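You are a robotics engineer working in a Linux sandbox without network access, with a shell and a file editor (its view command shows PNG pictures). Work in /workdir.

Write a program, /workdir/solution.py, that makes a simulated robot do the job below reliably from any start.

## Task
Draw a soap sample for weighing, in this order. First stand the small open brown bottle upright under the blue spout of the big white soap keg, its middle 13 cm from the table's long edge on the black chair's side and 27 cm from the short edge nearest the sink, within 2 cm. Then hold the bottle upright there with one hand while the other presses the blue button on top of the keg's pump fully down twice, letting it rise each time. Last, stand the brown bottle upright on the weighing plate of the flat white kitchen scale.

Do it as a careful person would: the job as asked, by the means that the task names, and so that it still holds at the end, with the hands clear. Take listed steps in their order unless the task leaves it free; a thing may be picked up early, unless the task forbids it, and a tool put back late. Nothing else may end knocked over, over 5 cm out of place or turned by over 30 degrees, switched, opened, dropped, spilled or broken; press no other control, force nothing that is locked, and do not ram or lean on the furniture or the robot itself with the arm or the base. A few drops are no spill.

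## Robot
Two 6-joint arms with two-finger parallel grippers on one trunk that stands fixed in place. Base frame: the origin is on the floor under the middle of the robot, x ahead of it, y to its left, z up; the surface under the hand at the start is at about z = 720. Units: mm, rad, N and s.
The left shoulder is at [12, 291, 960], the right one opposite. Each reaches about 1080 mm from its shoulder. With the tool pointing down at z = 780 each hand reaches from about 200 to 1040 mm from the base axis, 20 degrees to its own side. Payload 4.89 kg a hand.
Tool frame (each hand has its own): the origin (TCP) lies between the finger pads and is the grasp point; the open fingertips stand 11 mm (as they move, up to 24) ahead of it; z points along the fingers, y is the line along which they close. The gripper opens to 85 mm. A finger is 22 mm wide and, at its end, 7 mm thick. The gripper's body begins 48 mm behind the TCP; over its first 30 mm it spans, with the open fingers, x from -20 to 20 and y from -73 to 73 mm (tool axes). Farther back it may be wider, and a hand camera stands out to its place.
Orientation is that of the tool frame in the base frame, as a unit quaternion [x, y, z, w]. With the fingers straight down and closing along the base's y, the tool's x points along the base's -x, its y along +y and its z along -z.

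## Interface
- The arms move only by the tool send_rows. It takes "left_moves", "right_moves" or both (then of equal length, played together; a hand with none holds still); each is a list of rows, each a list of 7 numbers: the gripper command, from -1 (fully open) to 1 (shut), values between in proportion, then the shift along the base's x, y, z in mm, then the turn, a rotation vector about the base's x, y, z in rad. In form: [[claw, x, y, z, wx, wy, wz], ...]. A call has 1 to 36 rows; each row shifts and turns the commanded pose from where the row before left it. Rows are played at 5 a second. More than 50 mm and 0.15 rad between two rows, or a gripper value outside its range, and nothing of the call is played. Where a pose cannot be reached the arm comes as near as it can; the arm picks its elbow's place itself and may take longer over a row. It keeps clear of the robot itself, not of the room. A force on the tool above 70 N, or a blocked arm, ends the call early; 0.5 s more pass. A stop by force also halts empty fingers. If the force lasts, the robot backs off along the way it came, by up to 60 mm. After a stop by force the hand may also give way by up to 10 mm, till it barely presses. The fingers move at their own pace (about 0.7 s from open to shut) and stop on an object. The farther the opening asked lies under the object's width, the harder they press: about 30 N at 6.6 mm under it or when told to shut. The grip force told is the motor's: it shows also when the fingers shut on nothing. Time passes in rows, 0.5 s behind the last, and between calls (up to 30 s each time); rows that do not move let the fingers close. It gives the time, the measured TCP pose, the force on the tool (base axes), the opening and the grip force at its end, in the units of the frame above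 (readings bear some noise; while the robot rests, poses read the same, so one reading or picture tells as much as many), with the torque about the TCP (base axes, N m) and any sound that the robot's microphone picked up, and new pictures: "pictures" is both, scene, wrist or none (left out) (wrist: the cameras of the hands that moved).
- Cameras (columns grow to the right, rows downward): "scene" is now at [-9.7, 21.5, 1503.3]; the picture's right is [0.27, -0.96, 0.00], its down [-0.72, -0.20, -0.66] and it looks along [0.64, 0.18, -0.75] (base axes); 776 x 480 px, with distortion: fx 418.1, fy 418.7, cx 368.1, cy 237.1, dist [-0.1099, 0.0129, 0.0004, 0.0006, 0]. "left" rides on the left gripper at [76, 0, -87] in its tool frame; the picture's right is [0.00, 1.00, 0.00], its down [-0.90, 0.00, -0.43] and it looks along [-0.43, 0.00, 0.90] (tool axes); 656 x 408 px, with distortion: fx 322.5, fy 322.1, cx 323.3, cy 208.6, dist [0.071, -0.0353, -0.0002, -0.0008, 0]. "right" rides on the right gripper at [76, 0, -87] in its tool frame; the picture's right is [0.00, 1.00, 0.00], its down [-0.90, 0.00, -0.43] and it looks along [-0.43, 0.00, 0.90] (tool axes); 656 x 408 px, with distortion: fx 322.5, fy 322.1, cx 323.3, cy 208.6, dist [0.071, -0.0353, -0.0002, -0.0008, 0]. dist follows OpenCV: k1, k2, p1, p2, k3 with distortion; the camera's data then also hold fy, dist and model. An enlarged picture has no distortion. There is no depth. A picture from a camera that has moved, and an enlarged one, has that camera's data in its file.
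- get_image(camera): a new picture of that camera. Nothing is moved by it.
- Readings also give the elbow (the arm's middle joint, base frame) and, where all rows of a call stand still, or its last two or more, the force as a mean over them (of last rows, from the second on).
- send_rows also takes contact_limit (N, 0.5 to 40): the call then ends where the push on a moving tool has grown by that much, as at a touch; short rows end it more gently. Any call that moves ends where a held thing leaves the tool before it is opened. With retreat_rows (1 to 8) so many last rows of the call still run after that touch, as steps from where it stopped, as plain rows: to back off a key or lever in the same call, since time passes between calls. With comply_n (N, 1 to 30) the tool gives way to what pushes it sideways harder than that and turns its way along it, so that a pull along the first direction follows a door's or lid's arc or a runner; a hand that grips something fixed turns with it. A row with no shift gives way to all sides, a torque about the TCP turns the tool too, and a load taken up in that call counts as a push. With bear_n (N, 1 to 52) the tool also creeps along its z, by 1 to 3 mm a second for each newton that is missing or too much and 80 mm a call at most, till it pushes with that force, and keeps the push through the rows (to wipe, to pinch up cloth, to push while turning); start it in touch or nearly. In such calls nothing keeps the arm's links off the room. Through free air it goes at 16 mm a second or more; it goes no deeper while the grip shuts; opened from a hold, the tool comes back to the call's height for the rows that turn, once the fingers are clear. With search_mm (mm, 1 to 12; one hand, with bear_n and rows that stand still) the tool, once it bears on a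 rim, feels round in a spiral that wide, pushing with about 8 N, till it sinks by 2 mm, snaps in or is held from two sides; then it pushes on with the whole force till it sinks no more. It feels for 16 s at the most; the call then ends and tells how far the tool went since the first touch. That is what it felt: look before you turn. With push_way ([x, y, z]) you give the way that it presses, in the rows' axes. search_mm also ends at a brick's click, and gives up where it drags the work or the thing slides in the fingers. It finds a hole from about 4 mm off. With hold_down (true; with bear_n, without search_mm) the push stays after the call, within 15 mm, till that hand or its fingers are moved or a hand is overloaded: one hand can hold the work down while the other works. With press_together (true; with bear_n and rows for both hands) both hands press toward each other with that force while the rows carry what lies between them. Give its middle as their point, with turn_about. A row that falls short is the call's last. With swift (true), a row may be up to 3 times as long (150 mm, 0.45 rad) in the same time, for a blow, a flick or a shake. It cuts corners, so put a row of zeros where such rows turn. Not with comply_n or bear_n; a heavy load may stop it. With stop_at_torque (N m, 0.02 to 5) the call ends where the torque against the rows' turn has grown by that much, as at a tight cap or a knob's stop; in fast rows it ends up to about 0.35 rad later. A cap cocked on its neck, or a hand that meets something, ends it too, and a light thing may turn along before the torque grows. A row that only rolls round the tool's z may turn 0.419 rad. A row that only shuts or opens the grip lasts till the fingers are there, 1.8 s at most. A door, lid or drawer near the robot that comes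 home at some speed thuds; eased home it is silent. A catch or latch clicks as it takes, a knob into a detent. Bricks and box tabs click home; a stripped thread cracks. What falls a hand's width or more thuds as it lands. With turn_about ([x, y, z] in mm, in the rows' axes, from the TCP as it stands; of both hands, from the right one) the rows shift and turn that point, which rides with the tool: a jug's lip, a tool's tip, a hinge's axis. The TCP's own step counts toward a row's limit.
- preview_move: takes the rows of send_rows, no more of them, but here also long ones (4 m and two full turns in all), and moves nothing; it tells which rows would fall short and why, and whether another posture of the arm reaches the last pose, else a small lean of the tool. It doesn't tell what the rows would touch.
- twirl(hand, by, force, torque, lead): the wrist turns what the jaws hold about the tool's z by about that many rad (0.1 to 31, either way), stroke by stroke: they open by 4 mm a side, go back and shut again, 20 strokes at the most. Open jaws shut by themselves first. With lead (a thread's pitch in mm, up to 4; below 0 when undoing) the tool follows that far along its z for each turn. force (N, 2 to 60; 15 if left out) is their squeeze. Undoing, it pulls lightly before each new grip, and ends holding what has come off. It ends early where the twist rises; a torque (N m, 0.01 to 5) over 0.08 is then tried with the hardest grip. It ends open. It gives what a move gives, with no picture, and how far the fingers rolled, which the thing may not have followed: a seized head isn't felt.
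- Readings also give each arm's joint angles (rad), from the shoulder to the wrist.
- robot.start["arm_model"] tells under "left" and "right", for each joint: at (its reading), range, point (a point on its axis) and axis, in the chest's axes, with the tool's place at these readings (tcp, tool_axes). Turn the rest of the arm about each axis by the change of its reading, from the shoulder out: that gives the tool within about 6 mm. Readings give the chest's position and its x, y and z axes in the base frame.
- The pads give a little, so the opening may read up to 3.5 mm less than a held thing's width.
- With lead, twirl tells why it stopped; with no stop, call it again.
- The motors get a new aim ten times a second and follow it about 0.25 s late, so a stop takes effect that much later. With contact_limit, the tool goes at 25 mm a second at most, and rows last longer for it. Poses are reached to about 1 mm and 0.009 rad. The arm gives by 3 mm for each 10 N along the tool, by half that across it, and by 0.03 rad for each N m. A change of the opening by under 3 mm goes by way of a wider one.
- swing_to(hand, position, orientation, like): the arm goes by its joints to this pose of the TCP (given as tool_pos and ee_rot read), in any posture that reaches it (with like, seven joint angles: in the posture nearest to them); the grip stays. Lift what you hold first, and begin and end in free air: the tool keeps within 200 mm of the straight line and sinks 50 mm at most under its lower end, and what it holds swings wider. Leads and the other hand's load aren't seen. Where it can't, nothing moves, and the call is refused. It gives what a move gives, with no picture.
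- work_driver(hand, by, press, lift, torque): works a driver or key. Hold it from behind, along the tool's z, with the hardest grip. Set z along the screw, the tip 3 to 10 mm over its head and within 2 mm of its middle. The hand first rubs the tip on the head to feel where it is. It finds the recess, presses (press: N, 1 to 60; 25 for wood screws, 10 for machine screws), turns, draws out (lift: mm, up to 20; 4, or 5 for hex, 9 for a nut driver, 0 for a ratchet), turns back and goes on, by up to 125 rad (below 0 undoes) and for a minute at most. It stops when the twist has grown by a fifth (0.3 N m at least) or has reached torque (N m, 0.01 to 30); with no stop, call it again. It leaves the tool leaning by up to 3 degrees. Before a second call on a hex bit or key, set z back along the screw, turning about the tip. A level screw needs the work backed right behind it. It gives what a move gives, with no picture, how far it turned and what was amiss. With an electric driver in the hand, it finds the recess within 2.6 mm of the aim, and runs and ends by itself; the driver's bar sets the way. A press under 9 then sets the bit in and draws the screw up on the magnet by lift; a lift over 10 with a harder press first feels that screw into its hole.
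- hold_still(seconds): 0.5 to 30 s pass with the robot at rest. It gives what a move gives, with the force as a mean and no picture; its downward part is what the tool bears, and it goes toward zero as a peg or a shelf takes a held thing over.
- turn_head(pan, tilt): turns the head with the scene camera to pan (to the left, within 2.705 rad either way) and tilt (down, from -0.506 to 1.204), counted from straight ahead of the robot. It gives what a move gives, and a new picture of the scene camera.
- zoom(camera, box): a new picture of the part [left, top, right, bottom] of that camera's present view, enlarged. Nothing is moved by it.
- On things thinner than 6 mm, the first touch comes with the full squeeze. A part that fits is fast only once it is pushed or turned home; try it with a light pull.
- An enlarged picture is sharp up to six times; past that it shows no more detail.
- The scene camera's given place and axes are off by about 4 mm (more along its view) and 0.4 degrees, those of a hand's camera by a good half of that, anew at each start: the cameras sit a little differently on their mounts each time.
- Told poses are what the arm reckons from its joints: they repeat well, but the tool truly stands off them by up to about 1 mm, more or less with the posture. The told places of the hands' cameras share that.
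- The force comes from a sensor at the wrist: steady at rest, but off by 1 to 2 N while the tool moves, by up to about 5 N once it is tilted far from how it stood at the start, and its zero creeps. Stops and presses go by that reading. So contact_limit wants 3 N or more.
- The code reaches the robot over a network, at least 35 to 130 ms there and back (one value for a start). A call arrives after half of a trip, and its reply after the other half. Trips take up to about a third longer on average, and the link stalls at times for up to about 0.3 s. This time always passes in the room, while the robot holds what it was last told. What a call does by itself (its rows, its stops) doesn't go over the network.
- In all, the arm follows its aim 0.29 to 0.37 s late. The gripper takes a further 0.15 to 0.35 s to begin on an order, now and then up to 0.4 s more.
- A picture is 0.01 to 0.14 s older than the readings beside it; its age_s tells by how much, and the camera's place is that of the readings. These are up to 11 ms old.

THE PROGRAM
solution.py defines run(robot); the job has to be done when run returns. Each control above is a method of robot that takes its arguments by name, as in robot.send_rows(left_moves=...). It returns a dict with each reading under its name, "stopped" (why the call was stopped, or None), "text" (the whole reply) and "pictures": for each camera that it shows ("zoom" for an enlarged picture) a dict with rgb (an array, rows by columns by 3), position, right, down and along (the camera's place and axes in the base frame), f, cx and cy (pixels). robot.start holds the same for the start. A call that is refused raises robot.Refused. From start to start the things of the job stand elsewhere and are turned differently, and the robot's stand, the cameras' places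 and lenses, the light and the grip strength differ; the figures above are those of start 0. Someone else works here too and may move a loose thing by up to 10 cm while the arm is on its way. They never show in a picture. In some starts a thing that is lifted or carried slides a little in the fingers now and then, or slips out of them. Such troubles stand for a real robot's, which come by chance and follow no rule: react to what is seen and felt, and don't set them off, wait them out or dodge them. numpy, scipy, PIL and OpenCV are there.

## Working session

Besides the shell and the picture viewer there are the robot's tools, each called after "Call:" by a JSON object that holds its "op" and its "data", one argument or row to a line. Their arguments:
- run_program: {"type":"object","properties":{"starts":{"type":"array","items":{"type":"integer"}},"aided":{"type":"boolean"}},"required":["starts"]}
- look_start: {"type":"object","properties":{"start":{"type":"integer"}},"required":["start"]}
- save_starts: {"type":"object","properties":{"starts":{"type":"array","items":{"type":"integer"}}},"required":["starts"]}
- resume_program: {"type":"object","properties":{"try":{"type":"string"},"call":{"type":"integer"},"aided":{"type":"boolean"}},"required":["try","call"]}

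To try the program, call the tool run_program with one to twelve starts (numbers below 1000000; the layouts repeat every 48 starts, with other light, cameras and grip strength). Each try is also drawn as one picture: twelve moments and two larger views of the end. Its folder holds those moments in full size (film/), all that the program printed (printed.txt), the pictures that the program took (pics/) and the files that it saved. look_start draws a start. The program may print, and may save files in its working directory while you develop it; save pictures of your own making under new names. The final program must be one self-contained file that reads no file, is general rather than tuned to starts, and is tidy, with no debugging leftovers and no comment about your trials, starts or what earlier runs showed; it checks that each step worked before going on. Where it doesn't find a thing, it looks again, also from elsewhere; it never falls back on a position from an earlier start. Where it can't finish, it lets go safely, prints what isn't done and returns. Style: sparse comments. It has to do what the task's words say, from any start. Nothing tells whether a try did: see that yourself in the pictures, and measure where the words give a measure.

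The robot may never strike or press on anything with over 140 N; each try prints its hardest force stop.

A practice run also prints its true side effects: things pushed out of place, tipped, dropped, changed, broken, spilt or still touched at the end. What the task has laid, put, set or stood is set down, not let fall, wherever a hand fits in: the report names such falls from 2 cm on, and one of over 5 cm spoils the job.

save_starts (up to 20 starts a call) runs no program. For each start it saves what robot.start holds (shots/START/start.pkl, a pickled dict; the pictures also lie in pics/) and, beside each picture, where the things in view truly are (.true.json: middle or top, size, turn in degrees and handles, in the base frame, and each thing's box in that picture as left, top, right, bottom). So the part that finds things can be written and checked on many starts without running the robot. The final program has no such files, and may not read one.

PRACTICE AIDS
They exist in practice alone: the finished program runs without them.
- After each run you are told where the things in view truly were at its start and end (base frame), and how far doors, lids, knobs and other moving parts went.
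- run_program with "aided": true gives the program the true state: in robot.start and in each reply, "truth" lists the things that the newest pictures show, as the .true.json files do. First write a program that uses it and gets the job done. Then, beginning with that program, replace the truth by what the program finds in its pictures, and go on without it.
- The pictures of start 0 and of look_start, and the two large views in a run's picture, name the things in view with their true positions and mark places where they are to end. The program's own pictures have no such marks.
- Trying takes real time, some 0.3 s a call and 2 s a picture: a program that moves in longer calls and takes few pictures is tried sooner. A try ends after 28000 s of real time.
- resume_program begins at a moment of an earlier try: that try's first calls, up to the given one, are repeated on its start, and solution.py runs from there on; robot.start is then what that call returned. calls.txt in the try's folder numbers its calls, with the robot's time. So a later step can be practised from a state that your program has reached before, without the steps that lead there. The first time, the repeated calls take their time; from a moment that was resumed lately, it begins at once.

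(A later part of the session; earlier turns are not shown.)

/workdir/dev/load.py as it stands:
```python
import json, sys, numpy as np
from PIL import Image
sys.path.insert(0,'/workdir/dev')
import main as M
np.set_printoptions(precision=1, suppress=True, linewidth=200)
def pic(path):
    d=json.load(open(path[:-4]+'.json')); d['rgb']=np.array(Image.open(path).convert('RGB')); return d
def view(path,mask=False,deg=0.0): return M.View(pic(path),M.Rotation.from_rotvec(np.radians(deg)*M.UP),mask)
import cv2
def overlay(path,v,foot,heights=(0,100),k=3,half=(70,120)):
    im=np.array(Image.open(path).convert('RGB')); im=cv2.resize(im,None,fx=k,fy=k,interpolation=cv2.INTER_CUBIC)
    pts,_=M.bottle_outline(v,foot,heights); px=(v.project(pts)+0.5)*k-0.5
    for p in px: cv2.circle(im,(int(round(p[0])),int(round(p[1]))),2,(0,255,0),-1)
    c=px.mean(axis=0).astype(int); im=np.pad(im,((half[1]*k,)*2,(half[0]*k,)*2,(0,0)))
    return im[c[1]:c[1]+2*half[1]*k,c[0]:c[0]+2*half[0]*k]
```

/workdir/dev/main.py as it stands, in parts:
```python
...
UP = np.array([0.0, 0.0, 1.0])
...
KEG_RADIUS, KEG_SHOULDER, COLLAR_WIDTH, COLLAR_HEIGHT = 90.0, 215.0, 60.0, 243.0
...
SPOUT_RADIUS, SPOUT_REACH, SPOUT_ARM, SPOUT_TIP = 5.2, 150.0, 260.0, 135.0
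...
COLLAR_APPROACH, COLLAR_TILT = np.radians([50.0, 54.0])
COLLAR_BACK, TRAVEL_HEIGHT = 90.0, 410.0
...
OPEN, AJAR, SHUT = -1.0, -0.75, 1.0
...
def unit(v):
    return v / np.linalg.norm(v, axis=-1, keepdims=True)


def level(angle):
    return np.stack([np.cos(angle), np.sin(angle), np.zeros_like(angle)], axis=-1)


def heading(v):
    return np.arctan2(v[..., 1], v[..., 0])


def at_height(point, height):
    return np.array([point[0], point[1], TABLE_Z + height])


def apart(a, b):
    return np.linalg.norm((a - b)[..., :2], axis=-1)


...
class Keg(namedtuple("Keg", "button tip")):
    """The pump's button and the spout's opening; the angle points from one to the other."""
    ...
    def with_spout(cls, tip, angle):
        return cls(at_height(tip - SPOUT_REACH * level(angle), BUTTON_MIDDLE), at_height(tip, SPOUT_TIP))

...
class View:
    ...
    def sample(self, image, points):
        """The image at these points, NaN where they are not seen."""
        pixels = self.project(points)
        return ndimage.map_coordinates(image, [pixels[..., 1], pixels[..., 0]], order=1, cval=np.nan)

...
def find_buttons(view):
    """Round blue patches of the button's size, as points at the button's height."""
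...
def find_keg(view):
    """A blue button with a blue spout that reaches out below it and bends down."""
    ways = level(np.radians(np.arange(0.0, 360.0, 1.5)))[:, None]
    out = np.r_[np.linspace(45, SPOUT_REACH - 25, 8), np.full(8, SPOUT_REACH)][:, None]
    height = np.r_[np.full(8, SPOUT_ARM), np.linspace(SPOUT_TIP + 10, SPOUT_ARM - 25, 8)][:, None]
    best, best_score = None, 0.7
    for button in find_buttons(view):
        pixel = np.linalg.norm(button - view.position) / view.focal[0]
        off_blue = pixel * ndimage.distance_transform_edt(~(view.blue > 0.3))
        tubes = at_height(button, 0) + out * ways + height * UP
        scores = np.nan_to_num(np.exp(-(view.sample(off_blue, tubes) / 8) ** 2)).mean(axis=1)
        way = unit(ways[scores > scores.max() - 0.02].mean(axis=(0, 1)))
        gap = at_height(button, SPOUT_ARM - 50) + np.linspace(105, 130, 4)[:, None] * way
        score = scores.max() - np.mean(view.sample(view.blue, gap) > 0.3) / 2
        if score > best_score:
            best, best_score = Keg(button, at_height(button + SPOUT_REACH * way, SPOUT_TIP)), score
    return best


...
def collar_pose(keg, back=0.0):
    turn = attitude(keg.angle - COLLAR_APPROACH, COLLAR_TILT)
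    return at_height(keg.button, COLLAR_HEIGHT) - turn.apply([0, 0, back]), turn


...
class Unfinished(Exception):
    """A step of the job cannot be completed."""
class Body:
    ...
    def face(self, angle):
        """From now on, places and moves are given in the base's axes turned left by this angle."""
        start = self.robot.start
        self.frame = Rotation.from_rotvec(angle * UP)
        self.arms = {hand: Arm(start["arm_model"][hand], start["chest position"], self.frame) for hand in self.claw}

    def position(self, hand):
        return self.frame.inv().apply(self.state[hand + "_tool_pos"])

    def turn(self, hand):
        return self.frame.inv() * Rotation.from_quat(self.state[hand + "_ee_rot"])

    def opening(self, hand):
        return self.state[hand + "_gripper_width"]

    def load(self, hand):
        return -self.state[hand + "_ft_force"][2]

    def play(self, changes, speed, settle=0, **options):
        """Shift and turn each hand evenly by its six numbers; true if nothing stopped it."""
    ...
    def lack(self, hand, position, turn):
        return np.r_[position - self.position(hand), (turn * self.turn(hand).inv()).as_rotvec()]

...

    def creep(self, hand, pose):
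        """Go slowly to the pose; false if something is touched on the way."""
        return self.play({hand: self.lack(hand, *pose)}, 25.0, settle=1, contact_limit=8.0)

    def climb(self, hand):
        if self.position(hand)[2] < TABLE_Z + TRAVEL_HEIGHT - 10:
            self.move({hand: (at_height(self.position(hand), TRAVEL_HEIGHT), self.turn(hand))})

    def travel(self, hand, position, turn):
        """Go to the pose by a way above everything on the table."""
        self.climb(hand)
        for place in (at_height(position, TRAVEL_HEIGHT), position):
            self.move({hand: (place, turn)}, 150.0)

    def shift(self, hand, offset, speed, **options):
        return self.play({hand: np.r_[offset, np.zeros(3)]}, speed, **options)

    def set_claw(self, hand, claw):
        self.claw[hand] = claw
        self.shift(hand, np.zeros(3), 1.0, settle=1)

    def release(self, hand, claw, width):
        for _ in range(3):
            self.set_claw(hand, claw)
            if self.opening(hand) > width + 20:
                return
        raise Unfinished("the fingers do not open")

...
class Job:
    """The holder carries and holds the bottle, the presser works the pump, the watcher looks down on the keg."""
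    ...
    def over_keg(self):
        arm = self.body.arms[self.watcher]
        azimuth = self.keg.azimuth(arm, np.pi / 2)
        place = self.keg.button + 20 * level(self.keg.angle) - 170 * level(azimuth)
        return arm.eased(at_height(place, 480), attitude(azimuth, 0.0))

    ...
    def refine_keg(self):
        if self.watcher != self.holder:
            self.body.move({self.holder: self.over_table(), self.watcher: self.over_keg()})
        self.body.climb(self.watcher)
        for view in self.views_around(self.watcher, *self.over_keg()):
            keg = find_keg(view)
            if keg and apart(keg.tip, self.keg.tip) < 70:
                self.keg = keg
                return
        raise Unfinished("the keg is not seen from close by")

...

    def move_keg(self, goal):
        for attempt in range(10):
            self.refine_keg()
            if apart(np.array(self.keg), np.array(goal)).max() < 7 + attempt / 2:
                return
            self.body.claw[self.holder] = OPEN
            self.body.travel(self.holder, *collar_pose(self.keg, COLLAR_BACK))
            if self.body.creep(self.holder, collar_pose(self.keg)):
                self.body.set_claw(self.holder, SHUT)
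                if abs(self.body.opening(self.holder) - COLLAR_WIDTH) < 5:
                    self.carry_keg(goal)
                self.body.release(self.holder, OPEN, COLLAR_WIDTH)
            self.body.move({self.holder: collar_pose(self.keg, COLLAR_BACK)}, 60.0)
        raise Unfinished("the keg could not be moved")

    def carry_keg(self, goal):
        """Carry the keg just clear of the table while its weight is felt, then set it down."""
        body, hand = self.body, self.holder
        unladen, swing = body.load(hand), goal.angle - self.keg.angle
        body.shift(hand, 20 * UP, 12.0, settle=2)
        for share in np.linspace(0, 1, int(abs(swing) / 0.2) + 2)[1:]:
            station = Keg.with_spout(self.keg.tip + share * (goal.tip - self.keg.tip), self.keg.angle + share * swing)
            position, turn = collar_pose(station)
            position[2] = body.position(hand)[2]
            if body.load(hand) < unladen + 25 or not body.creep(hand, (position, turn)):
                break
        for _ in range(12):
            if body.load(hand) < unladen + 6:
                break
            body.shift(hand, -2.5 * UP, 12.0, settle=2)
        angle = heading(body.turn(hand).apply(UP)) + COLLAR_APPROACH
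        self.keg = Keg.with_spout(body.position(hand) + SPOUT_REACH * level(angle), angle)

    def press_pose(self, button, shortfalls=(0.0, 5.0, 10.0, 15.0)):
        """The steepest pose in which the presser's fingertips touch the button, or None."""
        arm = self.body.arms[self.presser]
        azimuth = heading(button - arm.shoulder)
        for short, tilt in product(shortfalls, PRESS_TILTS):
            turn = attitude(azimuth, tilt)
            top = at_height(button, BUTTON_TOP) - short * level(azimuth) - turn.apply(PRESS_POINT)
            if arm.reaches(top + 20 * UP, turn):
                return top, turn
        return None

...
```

Call:
{"op": "run_program", "data": {
  "starts": [22,29,15]
}}

```text
start 22: the program ran to its end; ended at 617 s after 305 calls; force stops 0; side effects: soap keg was pushed out of place; picture: runs/024_start22/film.png
truly, at the start (base frame, mm): brown bottle middle [508.0, -346.0, 770.0], turned -29.0 degrees; filling spot top [608.0, -622.0, 720.0], turned 135.0 degrees; soap pump middle [502.0, -728.0, 1040.0], slid to -0.0 (shut 0.0, open 40.0); kitchen scale pan top [646.0, -306.0, 738.0], turned -135.0 degrees; bottle cap middle [318.0, -502.0, 817.0], turned 135.0 degrees
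truly, at the end (base frame, mm): brown bottle middle [604.0, -627.0, 770.0], turned -167.0 degrees; filling spot top [608.0, -622.0, 720.0], turned 135.0 degrees; soap pump middle [455.0, -781.0, 1040.0], slid to -0.0 (shut 0.0, open 40.0); kitchen scale pan top [646.0, -306.0, 738.0], turned -135.0 degrees; soap keg middle [488.0, -788.0, 855.0], turned 78.0 degrees
truly, parts that move: soap pump slides from 0 (shut) to 40 (open) mm: -0 at the start, -0 to -0 on the way, -0 at the end; kitchen scale tare button slides from 0 (shut) to 2 (open) mm: -0 at the start, -0 to -0 on the way, -0 at the end
Not done: stand the bottle under the spout; press the pump twice; stand the bottle on the scale (the keg could not be moved).
Not done either: clearing up (the keg could not be moved).

start 29: the program ran to its end; ended at 201 s after 106 calls; force stops 0; side effects: none; picture: runs/024_start29/film.png
truly, at the start (base frame, mm): brown bottle middle [502.0, 450.0, 770.0], turned -14.0 degrees; filling spot top [657.0, 644.0, 720.0], turned -135.0 degrees; soap pump middle [764.0, 538.0, 1040.0], slid to -0.0 (shut 0.0, open 40.0); kitchen scale pan top [341.0, 681.0, 738.0], turned -45.0 degrees
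truly, at the end (base frame, mm): brown bottle middle [661.0, 643.0, 770.0], turned 35.0 degrees; filling spot top [657.0, 644.0, 720.0], turned -135.0 degrees; soap pump middle [766.0, 536.0, 1040.0], slid to -0.0 (shut 0.0, open 40.0); kitchen scale pan top [341.0, 681.0, 738.0], turned -45.0 degrees; bottle cap middle [640.0, 357.0, 817.0], turned -135.0 degrees; bottle cap middle [537.0, 354.0, 817.0], turned -135.0 degrees; bottle cap middle [594.0, 297.0, 817.0], turned -135.0 degrees; soap keg middle [742.0, 560.0, 855.0], turned -135.0 degrees; small soap bottle middle [640.0, 357.0, 772.0], turned -135.0 degrees
truly, parts that move: soap pump slides from 0 (shut) to 40 (open) mm: -0 at the start, -0 to -0 on the way, -0 at the end; kitchen scale tare button slides from 0 (shut) to 2 (open) mm: -0 at the start, -0 to -0 on the way, -0 at the end
Not done: stand the bottle under the spout; press the pump twice; stand the bottle on the scale (a pose is out of reach).

start 15: the program ran to its end; ended at 183 s after 144 calls; force stops 0; side effects: none; picture: runs/024_start15/film.png
truly, at the start (base frame, mm): brown bottle middle [650.0, 55.0, 770.0], turned -93.0 degrees; filling spot top [920.0, 40.0, 720.0], turned -180.0 degrees; soap pump middle [920.0, -110.0, 1040.0], slid to -0.0 (shut 0.0, open 40.0); kitchen scale pan top [723.0, 290.0, 738.0], turned -90.0 degrees
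truly, at the end (base frame, mm): brown bottle middle [719.0, 294.0, 788.0], turned -65.0 degrees; filling spot top [920.0, 40.0, 720.0], turned -180.0 degrees; soap pump middle [920.0, -110.0, 1040.0], slid to -0.0 (shut 0.0, open 40.0); kitchen scale pan top [723.0, 290.0, 738.0], turned -90.0 degrees; bottle cap middle [705.0, -150.0, 817.0], turned -180.0 degrees; bottle cap middle [630.0, -80.0, 817.0], turned -180.0 degrees; kitchen scale tare button middle [619.0, 235.0, 739.0], slid to -0.0 (shut 0.0, open 2.0); bottle cap middle [630.0, -160.0, 817.0], turned -180.0 degrees; kitchen scale middle [705.0, 290.0, 729.0], turned -90.0 degrees; soap keg middle [920.0, -77.0, 855.0], turned 180.0 degrees; small bottle middle [612.0, 460.0, 772.0], turned 60.0 degrees; small bottle middle [692.0, 463.0, 772.0], turned 100.0 degrees; small soap bottle middle [705.0, -150.0, 772.0], turned -180.0 degrees
truly, parts that move: soap pump slides from 0 (shut) to 40 (open) mm: -0 at the start, -0 to 40 on the way, -0 at the end; kitchen scale tare button slides from 0 (shut) to 2 (open) mm: -0 at the start, -0 to -0 on the way, -0 at the end
The sample is drawn and stands on the scale.
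```

```bash
cd /workdir && grep -n -E "press_pose" runs/024_start22/trace.txt | head -2; awk '/press_pose/{f=1} f' runs/024_start22/trace.txt | sed -E 's/ +/ /g; s/scale\(.*//' | cut -c1-170 | head -64
```

```text
100:63.8    press_pose -> None
101:63.8    press_pose -> ([ 707.7  -22.9 1079. ],R-21/49)
63.8 press_pose -> None
63.8 press_pose -> ([ 707.7 -22.9 1079. ],R-21/49)
66.1 play -> True R[ 798.2 30.2 1129.9] w74.4 g0.0 F[0.5, -0.2, 0.5] 
69.0 play -> True R[ 697.2 -161.6 1199.8] w74.4 g0.0 F[0.3, 0.3, -0.8] 
69.0 find_keg -> None
70.5 play -> True R[ 668.7 -192.8 1199.9] w74.4 g0.1 F[0.4, -0.2, 0.1] 
70.5 find_keg -> None
71.9 play -> True R[ 677.3 -122.2 1214.9] w74.4 g0.1 F[0.0, 0.1, 0.8] 
71.9 find_keg -> ([ 868.2 -182.4 1046. ],[870.2 -32.4 855. ])
71.9 refine_keg -> None keg([ 868.2 -182.4 1046. ],[870.2 -32.4 855. ]) 
75.2 play -> True R[ 811.5 -228.7 1130.5] w85.1 g0.1 F[0.0, 0.3, -0.1] 
76.9 play -> True R[ 812. -228.6 1015.9] w85.1 g0.1 F[0.7, 0.8, 0.8] 
81.4 play -> True R[ 867.1 -182.5 963.2] w85.1 g0.0 F[0.2, 1.1, 0.7] 
83.9 play -> True R[ 865.5 -180.3 964.2] w59.6 g21.7 F[0.9, 7.7, 2.5] 
86.8 play -> True R[ 868.9 -180.7 975.4] w59.2 g21.2 F[4.4, 1.8, -23.3] 
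88.1 play -> False R[ 861.8 -182.1 977. ] w59.2 g21.9 F[-4.6, 5.3, -5.6] stopped in row 3 (right hand): the force on the tool changed by as much as was asked; the 
89.6 play -> True R[ 862. -182.1 977. ] w59.2 g21.1 F[-5.8, 7.5, -0.3] 
89.6 carry_keg -> None keg([ 862. -182.1 1046. ],[868.8 -32.2 855. ]) 
92.1 play -> True R[ 862. -181.8 977. ] w84.7 g0.0 F[0.7, 0.9, 0.5] 
94.4 play -> True R[ 805.8 -225.8 1014.4] w84.7 g0.0 F[0.7, 0.0, 0.5] 
96.0 play -> True R[ 805.4 -225.8 1130. ] w84.7 g0.0 F[1.1, 0.2, 0.7] 
99.0 play -> True R[ 692.6 -154.3 1200.5] w84.7 g0.1 F[-0.1, -0.6, 0.3] 
99.0 find_keg -> ([ 864.6 -184.6 1046. ],[882.2 -35.6 855. ])
99.0 refine_keg -> None keg([ 864.6 -184.6 1046. ],[882.2 -35.6 855. ]) 
102.3 play -> True R[ 804. -224.4 1130. ] w84.7 g0.0 F[-0.1, 1.2, 0.1] 
104.0 play -> True R[ 803.5 -224.7 1015.8] w84.7 g0.1 F[1.0, 0.6, 0.2] 
108.8 play -> True R[ 865.1 -184.5 962.3] w84.7 g0.2 F[1.1, 0.2, -0.1] 
111.1 play -> True R[ 863.3 -181.9 963. ] w59.6 g22.6 F[0.2, 8.7, 2.0] 
114.0 play -> True R[ 865.8 -183.3 975. ] w59.2 g21.2 F[1.4, 2.8, -24.2] 
115.0 play -> False R[ 864.6 -183.7 976.8] w59.2 g21.1 F[-3.4, 4.2, -9.1] stopped in row 2 (right hand): the force on the tool changed by as much as was asked; the 
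116.5 play -> True R[ 864.8 -183.5 976.8] w59.2 g20.8 F[-1.3, 2.3, 2.8] 
116.5 carry_keg -> None keg([ 864.8 -183.5 1046. ],[881.4 -34.5 855. ]) 
118.2 play -> True R[ 865.2 -183.5 974.2] w84.7 g0.1 F[0.4, 0.5, 1.3] 
120.7 play -> True R[ 803.9 -223. 1016. ] w84.7 g0.0 F[0.9, 0.2, -0.3] 
122.2 play -> True R[ 803.8 -223.3 1129.7] w84.7 g0.0 F[0.1, -0.1, 0.6] 
125.3 play -> True R[ 698.3 -145.3 1200.2] w84.7 g0.1 F[0.5, 0.2, -0.1] 
125.3 find_keg -> ([ 865.9 -187.6 1046. ],[893.2 -40.2 855. ])
125.3 refine_keg -> None keg([ 865.9 -187.6 1046. ],[893.2 -40.2 855. ]) 
128.6 play -> True R[ 802. -223.3 1129.8] w84.7 g0.0 F[0.6, 1.4, 0.2] 
130.3 play -> True R[ 802.4 -223.4 1015.8] w84.7 g0.0 F[0.4, 0.0, 0.1] 
134.8 play -> True R[ 866. -187.7 963.7] w84.7 g0.0 F[-0.3, 0.4, 1.5] 
137.1 play -> True R[ 864.4 -185. 964.5] w59.6 g21.3 F[3.0, 8.6, 1.6] 
140.0 play -> True R[ 867.1 -187.1 976.5] w59.2 g21.3 F[0.3, 2.2, -24.2] 
141.2 play -> False R[ 864.1 -187.4 978.9] w59.2 g20.9 F[-5.6, 3.6, -7.1] stopped in row 3 (right hand): the force on the tool changed by as much as was asked; the 
142.7 play -> True R[ 864.1 -187.3 979. ] w59.2 g21.1 F[-4.3, 5.3, -2.9] 
142.7 carry_keg -> None keg([ 864.1 -187.3 1046. ],[893.2 -40.2 855. ]) 
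144.6 play -> True R[ 864.3 -187.3 979.1] w84.7 g0.0 F[0.6, 0.1, 0.4] 
146.9 play -> True R[ 800.3 -222.3 1013.3] w84.7 g0.0 F[0.7, 0.1, 0.3] 
148.4 play -> True R[ 800.2 -222.1 1130.4] w84.7 g0.0 F[0.8, 0.6, -0.2] 
151.5 play -> True R[ 701.3 -135.1 1199.7] w84.7 g0.1 F[-0.5, 0.0, 0.2] 
151.5 find_keg -> ([ 865.1 -191.3 1046. ],[905.8 -46.9 855. ])
151.5 refine_keg -> None keg([ 865.1 -191.3 1046. ],[905.8 -46.9 855. ]) 
154.8 play -> True R[ 799.3 -220.3 1130.7] w84.7 g0.1 F[0.6, 0.9, 0.4] 
156.5 play -> True R[ 798.2 -221.9 1015.4] w84.7 g0.1 F[-0.3, 1.1, 0.6] 
161.2 play -> True R[ 866.1 -190.7 962.1] w84.7 g0.1 F[0.4, 0.4, -0.1] 
163.5 play -> True R[ 864.5 -188.3 962.7] w59.6 g21.5 F[3.2, 9.6, 2.0] 
166.4 play -> True R[ 867.7 -190.1 975.8] w59.2 g21.6 F[0.1, 1.7, -23.9] 
167.5 play -> False R[ 865.7 -190.5 977.5] w59.2 g21.4 F[-3.3, 4.6, -10.2] stopped in row 2 (right hand): the force on the tool changed by as much as was asked; the 
169.0 play -> True R[ 866. -190.4 977.5] w59.2 g20.9 F[-4.6, 6.5, -5.0] 
170.5 play -> True R[ 866.1 -190.4 977.5] w59.2 g21.0 F[-2.2, 3.3, 3.7] 
170.5 carry_keg -> None keg([ 866.1 -190.4 1046. ],[907.1 -46.1 855. ]) 
172.2 play -> True R[ 866.5 -190.4 972.7] w84.7 g0.2 F[0.5, 0.1, 0.1] 
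174.7 play -> True R[ 799.8 -219.6 1015.6] w84.7 g0.1 F[1.5, -0.3, 0.3] 
176.2 play -> True R[ 799.5 -219.9 1130.7] w84.7 g0.1 F[0.9, 0.5, 0.0] 
```

```bash
cd /workdir && awk '/press_pose/{f=1} f' runs/024_start29/trace.txt | sed -E 's/ +/ /g; s/scale\(.*//' | cut -c1-150 | head -44
```

```text
53.3 press_pose -> None
53.3 press_pose -> ([ 754.8 -15.3 1075.4],R18/64)
55.6 play -> True L[ 849.9 49. 1130.5] w74.4 g0.0 F[1.8, -0.5, -0.2] 
58.6 play -> True L[ 752.3 -144.6 1200.4] w74.4 g0.0 F[0.2, 0.5, 0.5] 
58.6 find_keg -> ([ 922.8 -161.9 1046. ],[914.9 -12.2 855. ])
58.6 refine_keg -> None keg([ 922.8 -161.9 1046. ],[914.9 -12.2 855. ]) 
61.9 play -> True L[ 869. -211.4 1129.9] w85.1 g0.0 F[2.7, -1.8, 3.2] 
63.6 play -> True L[ 870.4 -211.4 1015.5] w85.1 g0.2 F[2.9, -2.2, 3.3] 
68.2 play -> True L[ 922.2 -161.5 963.7] w85.1 g0.1 F[2.9, -2.4, 3.3] 
70.6 play -> True L[ 921.6 -160.9 964.5] w59.2 g41.9 F[-1.4, -4.3, 6.2] 
74.6 play -> True L[ 922.2 -162.1 983.2] w59.2 g41.7 F[2.9, -1.7, -43.2] 
77.7 play -> True L[ 897. -160.4 983. ] w59.2 g41.4 F[3.4, -1.7, -42.5] 
79.8 play -> True L[ 870.3 -154.9 984.1] w59.2 g41.5 F[3.2, -2.0, -43.2] 
82.0 play -> True L[ 845.3 -143.8 984. ] w59.2 g41.1 F[3.5, -1.7, -43.9] 
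84.4 play -> True L[ 824.1 -129.4 984.7] w59.2 g41.1 F[3.1, -1.4, -43.9] 
87.5 play -> True L[ 805.4 -111. 983. ] w59.2 g41.7 F[2.6, -1.3, -45.1] 
89.6 play -> True L[789.6 -88.5 983.2] w59.2 g41.5 F[3.0, -0.8, -45.4] 
91.8 play -> True L[778.5 -63.5 984.1] w59.2 g41.3 F[2.9, -0.6, -44.8] 
95.1 play -> True L[771.9 -37.4 982.7] w59.2 g41.5 F[1.6, 0.0, -44.8] 
97.3 play -> True L[770.5 -9.7 983.8] w59.2 g40.8 F[1.8, 0.1, -45.1] 
98.8 play -> True L[771. -10.3 981.3] w59.2 g41.6 F[1.9, 0.2, -45.0] 
100.3 play -> True L[771.3 -9.3 978.5] w59.2 g41.5 F[1.0, -0.2, -45.2] 
101.9 play -> True L[770.6 -9.8 976.4] w59.2 g41.0 F[0.8, 0.2, -45.2] 
103.4 play -> True L[771. -9.3 974.2] w59.2 g41.6 F[0.9, 0.3, -44.9] 
105.0 play -> True L[771.1 -9.5 971.7] w59.2 g41.5 F[1.3, -0.3, -45.1] 
106.5 play -> True L[770.7 -9.5 969. ] w59.2 g41.2 F[1.1, -0.4, -45.8] 
108.1 play -> True L[771. -10.1 966.8] w59.2 g41.1 F[0.8, -0.1, -45.1] 
109.6 play -> True L[771.3 -9.8 965.1] w59.2 g41.4 F[1.9, -0.1, -43.1] 
111.1 play -> True L[771.1 -10. 965. ] w59.2 g41.1 F[3.6, -0.8, -35.3] 
112.7 play -> True L[771.5 -10.5 964.5] w59.2 g41.5 F[5.5, -1.2, -28.8] 
114.2 play -> True L[771.5 -10.6 964.5] w59.2 g41.6 F[7.3, -0.6, -22.9] 
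115.8 play -> True L[771.2 -10.5 964.4] w59.2 g41.4 F[10.0, -1.2, -13.3] 
115.8 carry_keg -> None keg([ 771.2 -10.5 1046. ],[921.2 -11.4 855. ]) 
119.6 play -> True L[769.7 -9.1 963.5] w85.1 g0.2 F[1.5, -0.2, 0.3] 
122.1 play -> True L[ 725.8 44.8 1007.2] w85.1 g0.1 F[1.6, -0.1, -0.4] 
124.0 play -> True L[ 725.8 44.8 1007.2] w85.1 g0.1 F[1.6, -0.1, -0.4] 
125.0 play -> True L[ 725.8 44.8 1007.2] w85.1 g0.2 F[1.6, -0.2, -0.4] 
127.3 play -> True L[ 726.3 44.6 1129.7] w85.1 g0.0 F[1.7, -0.6, -0.4] 
128.3 play -> True R[ 35.1 -573. 1249.9] w85.1 g0.1 F[-0.7, -0.1, -0.4] 
129.2 play -> True R[ 35.1 -573. 1249.9] w85.1 g0.0 F[-0.8, -0.2, -0.5] 
132.4 play -> True L[ 792.6 158.7 1200.6] w85.1 g0.0 F[-0.1, 0.0, 0.1] 
132.4 find_keg -> ([ 769.1 -12.8 1046. ],[918.8 -22.6 855. ])
132.4 refine_keg -> None keg([ 769.1 -12.8 1046. ],[918.8 -22.6 855. ]) 
135.6 play -> True L[ 726.3 46.2 1129.8] w85.1 g0.0 F[1.0, 0.5, -0.1] 
```

```bash
cd /workdir && grep -E "look_around|refine_keg" runs/024_start22/trace.txt | head -2 | cut -c1-220;  grep -E "look_around" runs/024_start{29,15}/trace.txt | cut -c1-250; awk '$2>74 && $2<90' runs/024_start22/calls.txt; cat > dev/probe.py <<'EOF'


def run(robot):
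    job = Job(robot); b = job.body; b.face(np.radians(-45.)); h = "right"; b.claw[h] = SHUT
    np.set_printoptions(precision=1, suppress=True)
    out = open("log.txt", "w", buffering=1)
    def show(tag):
        s = b.state; f = b.frame.inv()
        tr = robot.get_image(camera=h).get("truth", [])
        print(tag, b.position(h), round(np.degrees(heading(b.turn(h).apply(UP))), 1), f.apply(s[h + "_ft_force"]), 10 * f.apply(s[h + "_wrist_torque"]), s[h + "_gripper_width"], (s["stopped"] or "")[:30],
              [(f.apply(t["centre"]).round().tolist()) if t["name"] == "soap pump" else (t.get("yaw"), t.get("tilt")) for t in tr if t["name"] in ("soap keg", "soap pump")], file=out)
    show("start")
    a0 = heading(b.turn(h).apply(UP)) + COLLAR_APPROACH
    tip = b.position(h) + SPOUT_REACH * level(a0)
    last = collar_pose(Keg.with_spout(tip, a0))
    for a in a0 - np.radians(np.r_[2, 4, 6, 8, 10, 15, 20, 30, 40, 50, 60, 70, 80, 90]):
        p = collar_pose(Keg.with_spout(tip, a))
        b.play({h: np.r_[p[0] - last[0], (p[1] * last[1].inv()).as_rotvec()]}, 15., settle=2); last = p
        show(round(np.degrees(a0 - a)))
        t = [t for t in robot.get_image(camera=h).get("truth", []) if t["name"] == "soap keg"]
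        if t and t[0]["tilt"] > 7: break
EOF
cat dev/main.py dev/probe.py > solution.py
```

```text
7.6  look_around -> None keg([ 882.3 -185.1 1046. ],[882.3 -35.1 855. ]) scale([667.5 222.5 738. ],-0.03) footNone frame -43.86
10.6  refine_keg -> None keg([ 867.8 -182.4 1046. ],[867.8 -32.4 855. ]) scale([667.5 222.5 738. ],-0.03) footNone
runs/024_start29/trace.txt:6.5  look_around -> None keg([ 925.8 -163.6 1046. ],[937.6 -14.  855. ]) scale([712.5 237.5 738. ],0.00) footNone frame 45.00
runs/024_start15/trace.txt:4.7  look_around -> None keg([ 922.2  -70.3 1046. ],[922.2  79.7 855. ]) scale([695.  322.5 738. ],0.03) footNone frame -2.25
55 75.2 s send_rows
56 76.9 s send_rows
57 81.4 s send_rows
58 83.9 s send_rows
59 86.8 s send_rows
60 88.1 s send_rows
61 89.6 s send_rows
```

Call:
{"op": "resume_program", "data": {
  "try": "024_start22",
  "call": 58,
  "aided": true
}}

```text
start 22: the program ran to its end; ended at 119 s after 43 calls; force stops 0; side effects: soap keg was pushed out of place; soap keg is still touched; picture: runs/025_start22/film.png
truly, at the start (base frame, mm): brown bottle middle [508.0, -346.0, 770.0], turned -29.0 degrees; filling spot top [608.0, -622.0, 720.0], turned 135.0 degrees; soap pump middle [502.0, -728.0, 1040.0], slid to -0.0 (shut 0.0, open 40.0); kitchen scale pan top [646.0, -306.0, 738.0], turned -135.0 degrees; bottle cap middle [318.0, -502.0, 817.0], turned 135.0 degrees
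truly, at the end (base frame, mm): brown bottle middle [604.0, -627.0, 770.0], turned -167.0 degrees; filling spot top [608.0, -622.0, 720.0], turned 135.0 degrees; soap pump middle [492.0, -529.0, 1040.0], slid to -0.0 (shut 0.0, open 40.0); kitchen scale pan top [646.0, -306.0, 738.0], turned -135.0 degrees; soap keg middle [514.0, -553.0, 855.0], turned 42.0 degrees; bottle cap middle [318.0, -502.0, 817.0], turned 135.0 degrees; small soap bottle middle [318.0, -502.0, 772.0], turned 135.0 degrees; small soap bottle middle [322.0, -605.0, 772.0], turned 135.0 degrees; small soap bottle middle [262.0, -559.0, 772.0], turned 135.0 degrees; sponge middle [696.0, -470.0, 736.0]; kitchen scale tare button middle [533.0, -272.0, 739.0], slid to -0.0 (shut 0.0, open 2.0); kitchen scale middle [633.0, -293.0, 729.0], turned -135.0 degrees; brown bottle cap middle [283.0, -354.0, 728.0], turned 135.0 degrees; nail brush middle [771.0, -544.0, 737.0], turned -140.0 degrees; measuring jug middle [877.0, -396.0, 792.0], turned -145.0 degrees
truly, parts that move: soap pump slides from 0 (shut) to 40 (open) mm: -0 at the start, -0 to -0 on the way, -0 at the end; kitchen scale tare button slides from 0 (shut) to 2 (open) mm: -0 at the start, -0 to -0 on the way, -0 at the end
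```

```bash
cd /workdir && cp dev/main_v3.py solution.py; cat $(ls -d runs/* | tail -1)/log.txt
```

```text
start [ 869.  -163.3  964. ] 41.1 [-4.8  6.1  2.5] [-1.7 -0.7 -2.2] 59.6  [[872.0, -161.0, 1040.0], (134.0, 0)]
2 [ 867.8 -164.1  964.2] 39.2 [ 7.5  1.8 -0.5] [ 1.8 -1.6  5.8] 59.6  [[870.0, -162.0, 1040.0], (133.0, 0)]
4 [ 863.  -166.2  964. ] 36.5 [11.  -2.8  0.3] [ 0.6 -1.6 -1.7] 59.6  [[866.0, -163.0, 1040.0], (131.0, 0)]
6 [ 858.  -166.2  964. ] 34.8 [ 8.8 -6.   0. ] [ 0.6 -1.8  1.4] 59.6  [[861.0, -163.0, 1040.0], (128.0, 0)]
8 [ 852.8 -166.1  964.2] 32.8 [ 7.4 -5.4  0.8] [-2.5 -1.9  0.6] 59.6  [[856.0, -163.0, 1040.0], (126.0, 0)]
10 [ 847.3 -165.1  964.1] 30.5 [ 8.2 -5.9  0.8] [-1.2  1.2  1.7] 59.6  [[851.0, -162.0, 1040.0], (124.0, 0)]
15 [ 834.8 -162.9  964. ] 25.6 [ 9.6 -5.2  1.3] [-0.8 -0.7 -2.6] 59.6  [[839.0, -160.0, 1040.0], (119.0, 0)]
20 [ 821.9 -159.2  964.1] 20.7 [ 9.3 -7.5  0.5] [-0.6  0.1  0.4] 59.6  [[826.0, -157.0, 1040.0], (113.0, 0)]
30 [ 797.7 -148.1  964.1] 10.4 [ 5.7 -8.1  0.8] [ 1.3 -1.2  0.6] 59.2  [[803.0, -146.0, 1040.0], (102.0, 0)]
40 [ 775.1 -134.2  964. ] 0.6 [ 7.4 -8.   0.2] [-1.1 -1.6 -1.2] 59.2  [[781.0, -133.0, 1040.0], (92.0, 0)]
50 [ 755.7 -116.5  964.1] -9.7 [ 6.9 -8.5  0.7] [-0.9  0.8 -2.3] 59.2  [[762.0, -117.0, 1040.0], (82.0, 0)]
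60 [740.3 -95.2 963.7] -19.4 [  3.  -11.7   0.6] [ 0.1  0.2 -1.2] 59.2  [[746.0, -97.0, 1040.0], (72.0, 0)]
70 [728.4 -72.5 963.8] -29.1 [  3.6 -11.4   0.3] [-0.4 -0.4 -1.4] 59.2  [[734.0, -75.0, 1040.0], (63.0, 0)]
80 [720.8 -47.2 963.6] -39.6 [  0.9 -10.5   2.8] [ 0.9 -1.8  6. ] 59.2  [[725.0, -51.0, 1040.0], (52.0, 0)]
90 [717.3 -21.5 963.3] -49.4 [  1.1 -10.9   1.3] [-2.6  1.1  2.1] 59.2  [[721.0, -27.0, 1040.0], (42.0, 0)]
```

```bash
cd /workdir && cat > dev/kegs.py <<'EOF'
import sys,glob; sys.path.insert(0,'/workdir/dev')
from load import *
tiles=[]
for run,deg in (('024_start22',-45),('024_start29',45)):
    n=0
    for f in sorted(glob.glob(f'runs/{run}/pics/*.png')):
        if 'scene' in f or 'zoom' in f or '/000_' in f: continue
        p=json.load(open(f[:-4]+'.json'))
        if not 1270<p['position'][2]<1310: continue
        v=view(f,False,deg); k=M.find_keg(v); print(f,v.position,M.find_buttons(v),k and k.tip); n+=1
        im=np.array(Image.open(f).convert('RGB')); m=np.repeat(((v.blue>0.3)*255).astype(np.uint8)[...,None],3,2)
        tiles.append(np.vstack([im[130:400,220:480],m[130:400,220:480]]))
        if n==5: break
Image.fromarray(np.vstack([np.hstack(tiles[:5]),np.hstack(tiles[5:10])])).save('pics/m.png')
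EOF
python3 dev/kegs.py
```

```text
runs/024_start22/pics/006_right.png [ 640.4 -152.7 1287.6] [array([ 871.4, -164.8, 1046. ])] [869.4 -14.8 855. ]
runs/024_start22/pics/008_right.png [ 625.3 -149.6 1288.2] [array([ 871.2, -164.7, 1046. ])] [869.2 -14.7 855. ]
runs/024_start22/pics/060_right.png [ 623.9 -149.3 1287.3] [array([ 871.4, -164.8, 1046. ])] [1014.4 -119.5  855. ]
runs/024_start22/pics/062_right.png [ 596.8 -179.7 1287.9] [array([ 870.8, -164.1, 1046. ])] None
runs/024_start22/pics/064_right.png [ 603.4 -110.1 1302.5] [array([ 871.6, -164.8, 1046. ])] [869.6 -14.8 855. ]
runs/024_start29/pics/005_left.png [ 682.6 -126.1 1286.6] [array([ 922.7, -162.1, 1046. ])] [920.7 -12.1 855. ]
runs/024_start29/pics/007_left.png [ 677.7 -145.7 1287. ] [array([ 923.2, -161.6, 1046. ])] [921.2 -11.6 855. ]
runs/024_start29/pics/048_left.png [ 676.2 -146.9 1286.5] [array([ 922.8, -161.9, 1046. ])] [914.9 -12.2 855. ]
runs/024_start29/pics/094_left.png [ 793.6  234.  1287.2] [array([ 769.1,  -12.8, 1046. ])] [918.8 -22.6 855. ]
runs/024_start29/pics/132_left.png [ 675.4 -148.2 1286.9] [array([ 922.6, -164.8, 1046. ])] [922.6 -14.8 855. ]
```

View /workdir/pics/m.png

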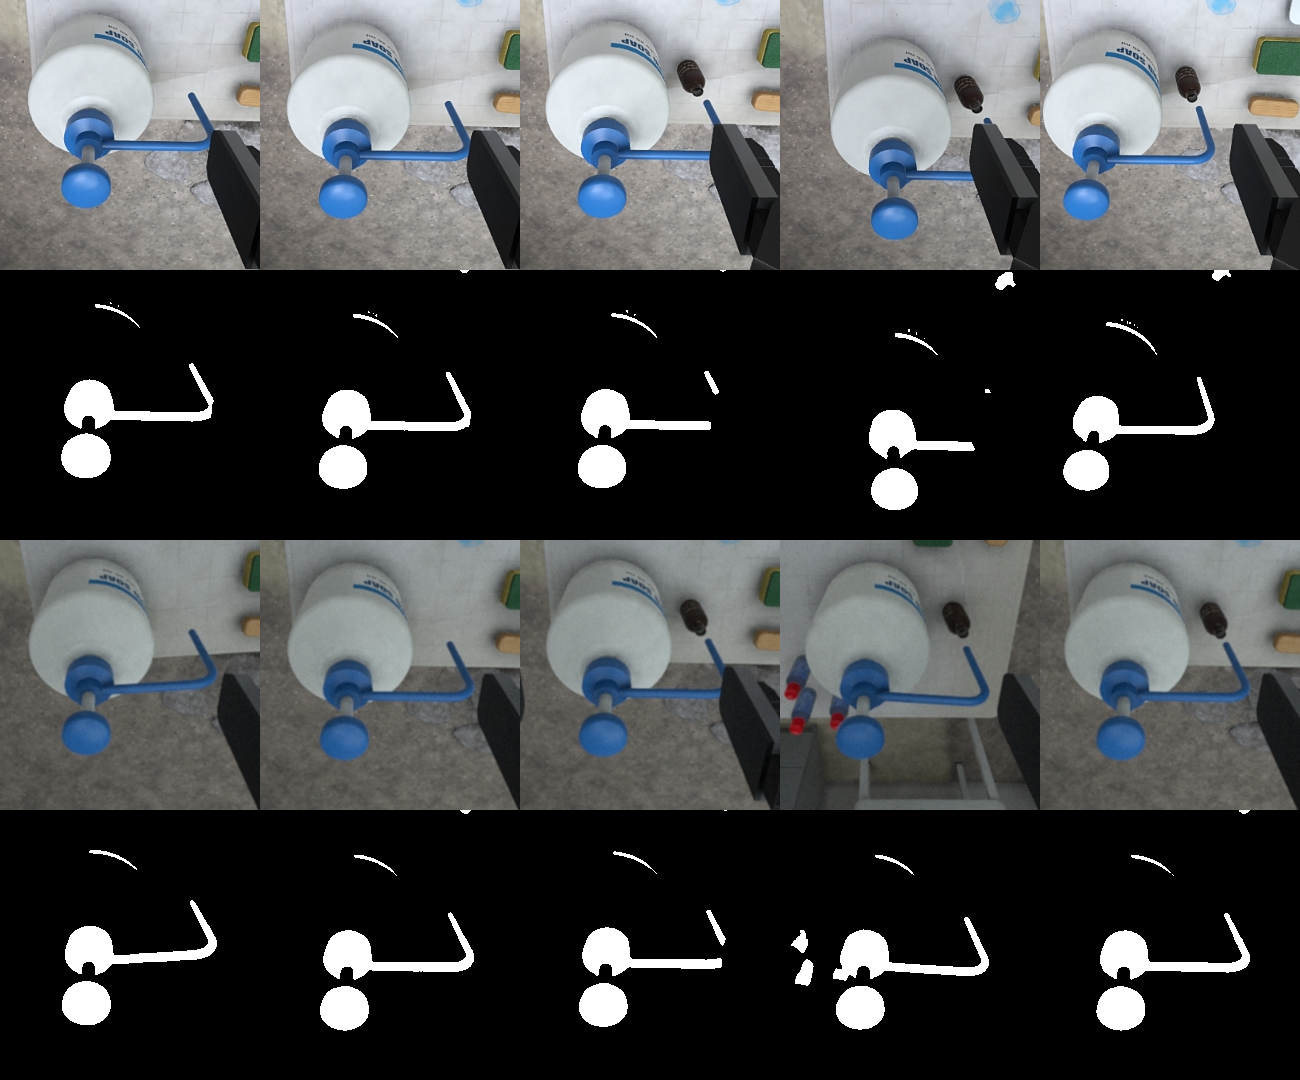

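```bash
cd /workdir && cp dev/main.py dev/main_old_findkeg.py && python3 - <<'EOF'
s=open('dev/main.py').read()
def rep(a,b,n=1):
    global s
    assert s.count(a)==n,(a,s.count(a))
    s=s.replace(a,b)
rep('''    best, best_score = None, 0.7
    for button in find_buttons(view):
        pixel = np.linalg.norm(button - view.position) / view.focal[0]
        off_blue = pixel * ndimage.distance_transform_edt(~(view.blue > 0.3))
        tubes = at_height(button, 0) + out * ways + height * UP
        scores = np.nan_to_num(np.exp(-(view.sample(off_blue, tubes) / 8) ** 2)).mean(axis=1)
        way = unit(ways[scores > scores.max() - 0.02].mean(axis=(0, 1)))
        gap = at_height(button, SPOUT_ARM - 50) + np.linspace(105, 130, 4)[:, None] * way
        score = scores.max() - np.mean(view.sample(view.blue, gap) > 0.3) / 2
        if score > best_score:
            best, best_score = Keg(button, at_height(button + SPOUT_REACH * way, SPOUT_TIP)), score
''','''    blue, distances = view.blue > 0.3, ndimage.distance_transform_edt
    best, best_score = None, 0.75
    for button in find_buttons(view):
        pixel = np.linalg.norm(button - view.position) / view.focal[0]
        thin = blue & (pixel * distances(pixel * distances(blue) < 13) > 19)
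        tubes = at_height(button, 0) + out * ways + height * UP
        scores = np.nan_to_num(np.exp(-(view.sample(pixel * distances(~thin), tubes) / 8) ** 2)).mean(axis=1)
        way = unit(ways[scores > scores.max() - 0.02].mean(axis=(0, 1)))
        if scores.max() > best_score:
            best, best_score = Keg(button, at_height(button + SPOUT_REACH * way, SPOUT_TIP)), scores.max()
''')
rep('''    def creep(self, hand, pose):
        """Go slowly to the pose; false if something is touched on the way."""
''','''    def creep(self, hand, pose):
        """Go slowly to the pose; false if something is touched on the way."""
''')
rep('20 * level(self.keg.angle) - 170','40 * level(self.keg.angle) - 170')
rep('''        self.body.climb(self.watcher)
        for view''','''        self.body.climb(self.watcher)
        self.body.claw[self.watcher] = OPEN
        for view''')
i,j=s.index('    def move_keg('),s.index('    def press_pose(')
s=s[:i]+'''    def move_keg(self, goal):
        body, hand, last_miss = self.body, self.holder, np.inf
        for tolerance in (6.0, 7.0, 8.0, 9.0, 10.0, 12.0):
            self.refine_keg()
            miss = apart(np.array(self.keg), np.array(goal)).max()
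            if miss < tolerance:
                return
            if miss > last_miss + tolerance:
                break
            last_miss = miss
            body.travel(hand, *collar_pose(self.keg, COLLAR_BACK))
            if body.creep(hand, collar_pose(self.keg)):
                body.set_claw(hand, SHUT)
                self.slide_keg(goal)
                body.release(hand, OPEN, COLLAR_WIDTH)
            body.shift(hand, body.turn(hand).apply(-COLLAR_BACK * UP), 60.0)
        raise Unfinished("the keg could not be slid into place")

    def slide_keg(self, goal):
        """Slide the keg by its collar, turning it round its spout."""
        body, hand, start = self.body, self.holder, self.keg
        swing = goal.angle - start.angle
        for share in np.r_[np.linspace(0, 1, int(abs(swing) / 0.15) + 2)[1:], 1]:
            if abs(body.opening(hand) - COLLAR_WIDTH) > 5:
                return
            station = Keg.with_spout(start.tip + share * (goal.tip - start.tip), start.angle + share * swing)
            change = body.lack(hand, *collar_pose(station)) * [1, 1, 0, 0, 0, 1]
            if not body.play({hand: change}, 20.0, settle=1, contact_limit=20.0):
                return
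            self.keg = station

'''+s[j:]
open('dev/main.py','w').write(s)
EOF
cat > dev/test_keg.py <<'EOF'
import sys,glob,re; sys.path.insert(0,'/workdir/dev')
from load import *
import main_old_findkeg as O
from multiprocessing import Pool
def one(f):
    st=int(re.search(r'(?:start|shots/)(\d+)',f).group(1))%48
    v=view(f,False,{22:-45,29:45}.get(st,0))
    return f,[None if k is None else round(float(np.degrees(k.angle)-90),1) for k in (O.find_keg(v),M.find_keg(v))]
fs=[f for f in glob.glob('runs/01[0-6]_*/pics/*.png')+glob.glob('shots/*/pics/*scene.png')+glob.glob('runs/009_*/pics/*.png') if 'scene' in f or re.search(r'/00[1-6]_right',f)]
r=Pool(8).map(one,sorted(fs))
for name,sel in (('start scene',lambda f:'000_scene' in f),('parked scene',lambda f:'scene' in f and '000_' not in f),('right',lambda f:'right' in f)):
    for k in (0,1):
        a=[x[k] for f,x in r if sel(f)]; b=np.array([x for x in a if x is not None])
        print(name,'old new'.split()[k],len(a),'none',len(a)-len(b),'wrong',(abs(b)>15).sum(),'max',abs(b[abs(b)<=15]).max(),'rms',np.sqrt((b[abs(b)<=15]**2).mean()).round(2))
print([(f,x) for f,x in r if '000_' not in f and (x[1] is None or abs(x[1])>8)])
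EOF
python3 dev/test_keg.py 2>&1 | tail; cat dev/main.py dev/trace.py > solution.py
```

```text
start scene old 68 none 17 wrong 1 max 9.8 rms 2.18
start scene new 68 none 16 wrong 2 max 9.8 rms 2.18
parked scene old 47 none 1 wrong 0 max 2.2 rms 1.15
parked scene new 47 none 1 wrong 0 max 2.2 rms 1.15
right old 42 none 0 wrong 0 max 1.5 rms 0.81
right new 42 none 0 wrong 0 max 1.5 rms 0.81
[('runs/013_start22/pics/006_scene.png', [None, None])]
```

Call:
{"op": "run_program", "data": {
  "starts": [22,29]
}}

```text
start 22: the program ran to its end; ended at 245 s after 147 calls; force stops 0; side effects: soap keg was pushed out of place; picture: runs/026_start22/film.png
truly, at the start (base frame, mm): brown bottle middle [508.0, -346.0, 770.0], turned -29.0 degrees; filling spot top [608.0, -622.0, 720.0], turned 135.0 degrees; soap pump middle [502.0, -728.0, 1040.0], slid to -0.0 (shut 0.0, open 40.0); kitchen scale pan top [646.0, -306.0, 738.0], turned -135.0 degrees; bottle cap middle [318.0, -502.0, 817.0], turned 135.0 degrees
truly, at the end (base frame, mm): brown bottle middle [603.0, -630.0, 770.0], turned -169.0 degrees; soap pump middle [501.0, -520.0, 1040.0], slid to -0.0 (shut 0.0, open 40.0); kitchen scale pan top [646.0, -306.0, 738.0], turned -135.0 degrees; soap keg middle [524.0, -544.0, 855.0], turned 43.0 degrees; bottle cap middle [318.0, -502.0, 817.0], turned 135.0 degrees; bottle cap middle [322.0, -605.0, 817.0], turned 135.0 degrees; bottle cap middle [262.0, -559.0, 817.0], turned 135.0 degrees; small soap bottle middle [318.0, -502.0, 772.0], turned 135.0 degrees; small soap bottle middle [322.0, -605.0, 772.0], turned 135.0 degrees; small soap bottle middle [262.0, -559.0, 772.0], turned 135.0 degrees
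truly, parts that move: soap pump slides from 0 (shut) to 40 (open) mm: -0 at the start, -0 to 40 on the way, -0 at the end; kitchen scale tare button slides from 0 (shut) to 2 (open) mm: -0 at the start, -0 to -0 on the way, -0 at the end
Not done: press the pump twice; stand the bottle on the scale (the pump's button is not seen standing up).
Not done either: clearing up (a pose is out of reach).

start 29: the program ran to its end; ended at 291 s after 144 calls; force stops 0; side effects: none; picture: runs/026_start29/film.png
truly, at the start (base frame, mm): brown bottle middle [502.0, 450.0, 770.0], turned -14.0 degrees; filling spot top [657.0, 644.0, 720.0], turned -135.0 degrees; soap pump middle [764.0, 538.0, 1040.0], slid to -0.0 (shut 0.0, open 40.0); kitchen scale pan top [341.0, 681.0, 738.0], turned -45.0 degrees
truly, at the end (base frame, mm): brown bottle middle [659.0, 643.0, 770.0], turned 35.0 degrees; filling spot top [657.0, 644.0, 720.0], turned -135.0 degrees; soap pump middle [767.0, 538.0, 1040.0], slid to -0.0 (shut 0.0, open 40.0); kitchen scale pan top [341.0, 681.0, 738.0], turned -45.0 degrees; bottle cap middle [640.0, 357.0, 817.0], turned -135.0 degrees; bottle cap middle [537.0, 354.0, 817.0], turned -135.0 degrees; bottle cap middle [594.0, 297.0, 817.0], turned -135.0 degrees; soap keg middle [744.0, 563.0, 855.0], turned -137.0 degrees; small soap bottle middle [640.0, 357.0, 772.0], turned -135.0 degrees
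truly, parts that move: soap pump slides from 0 (shut) to 40 (open) mm: -0 at the start, -0 to -0 on the way, -0 at the end; kitchen scale tare button slides from 0 (shut) to 2 (open) mm: -0 at the start, -0 to -0 on the way, -0 at the end
Not done: stand the bottle under the spout; press the pump twice; stand the bottle on the scale (the keg could not be slid into place).
```

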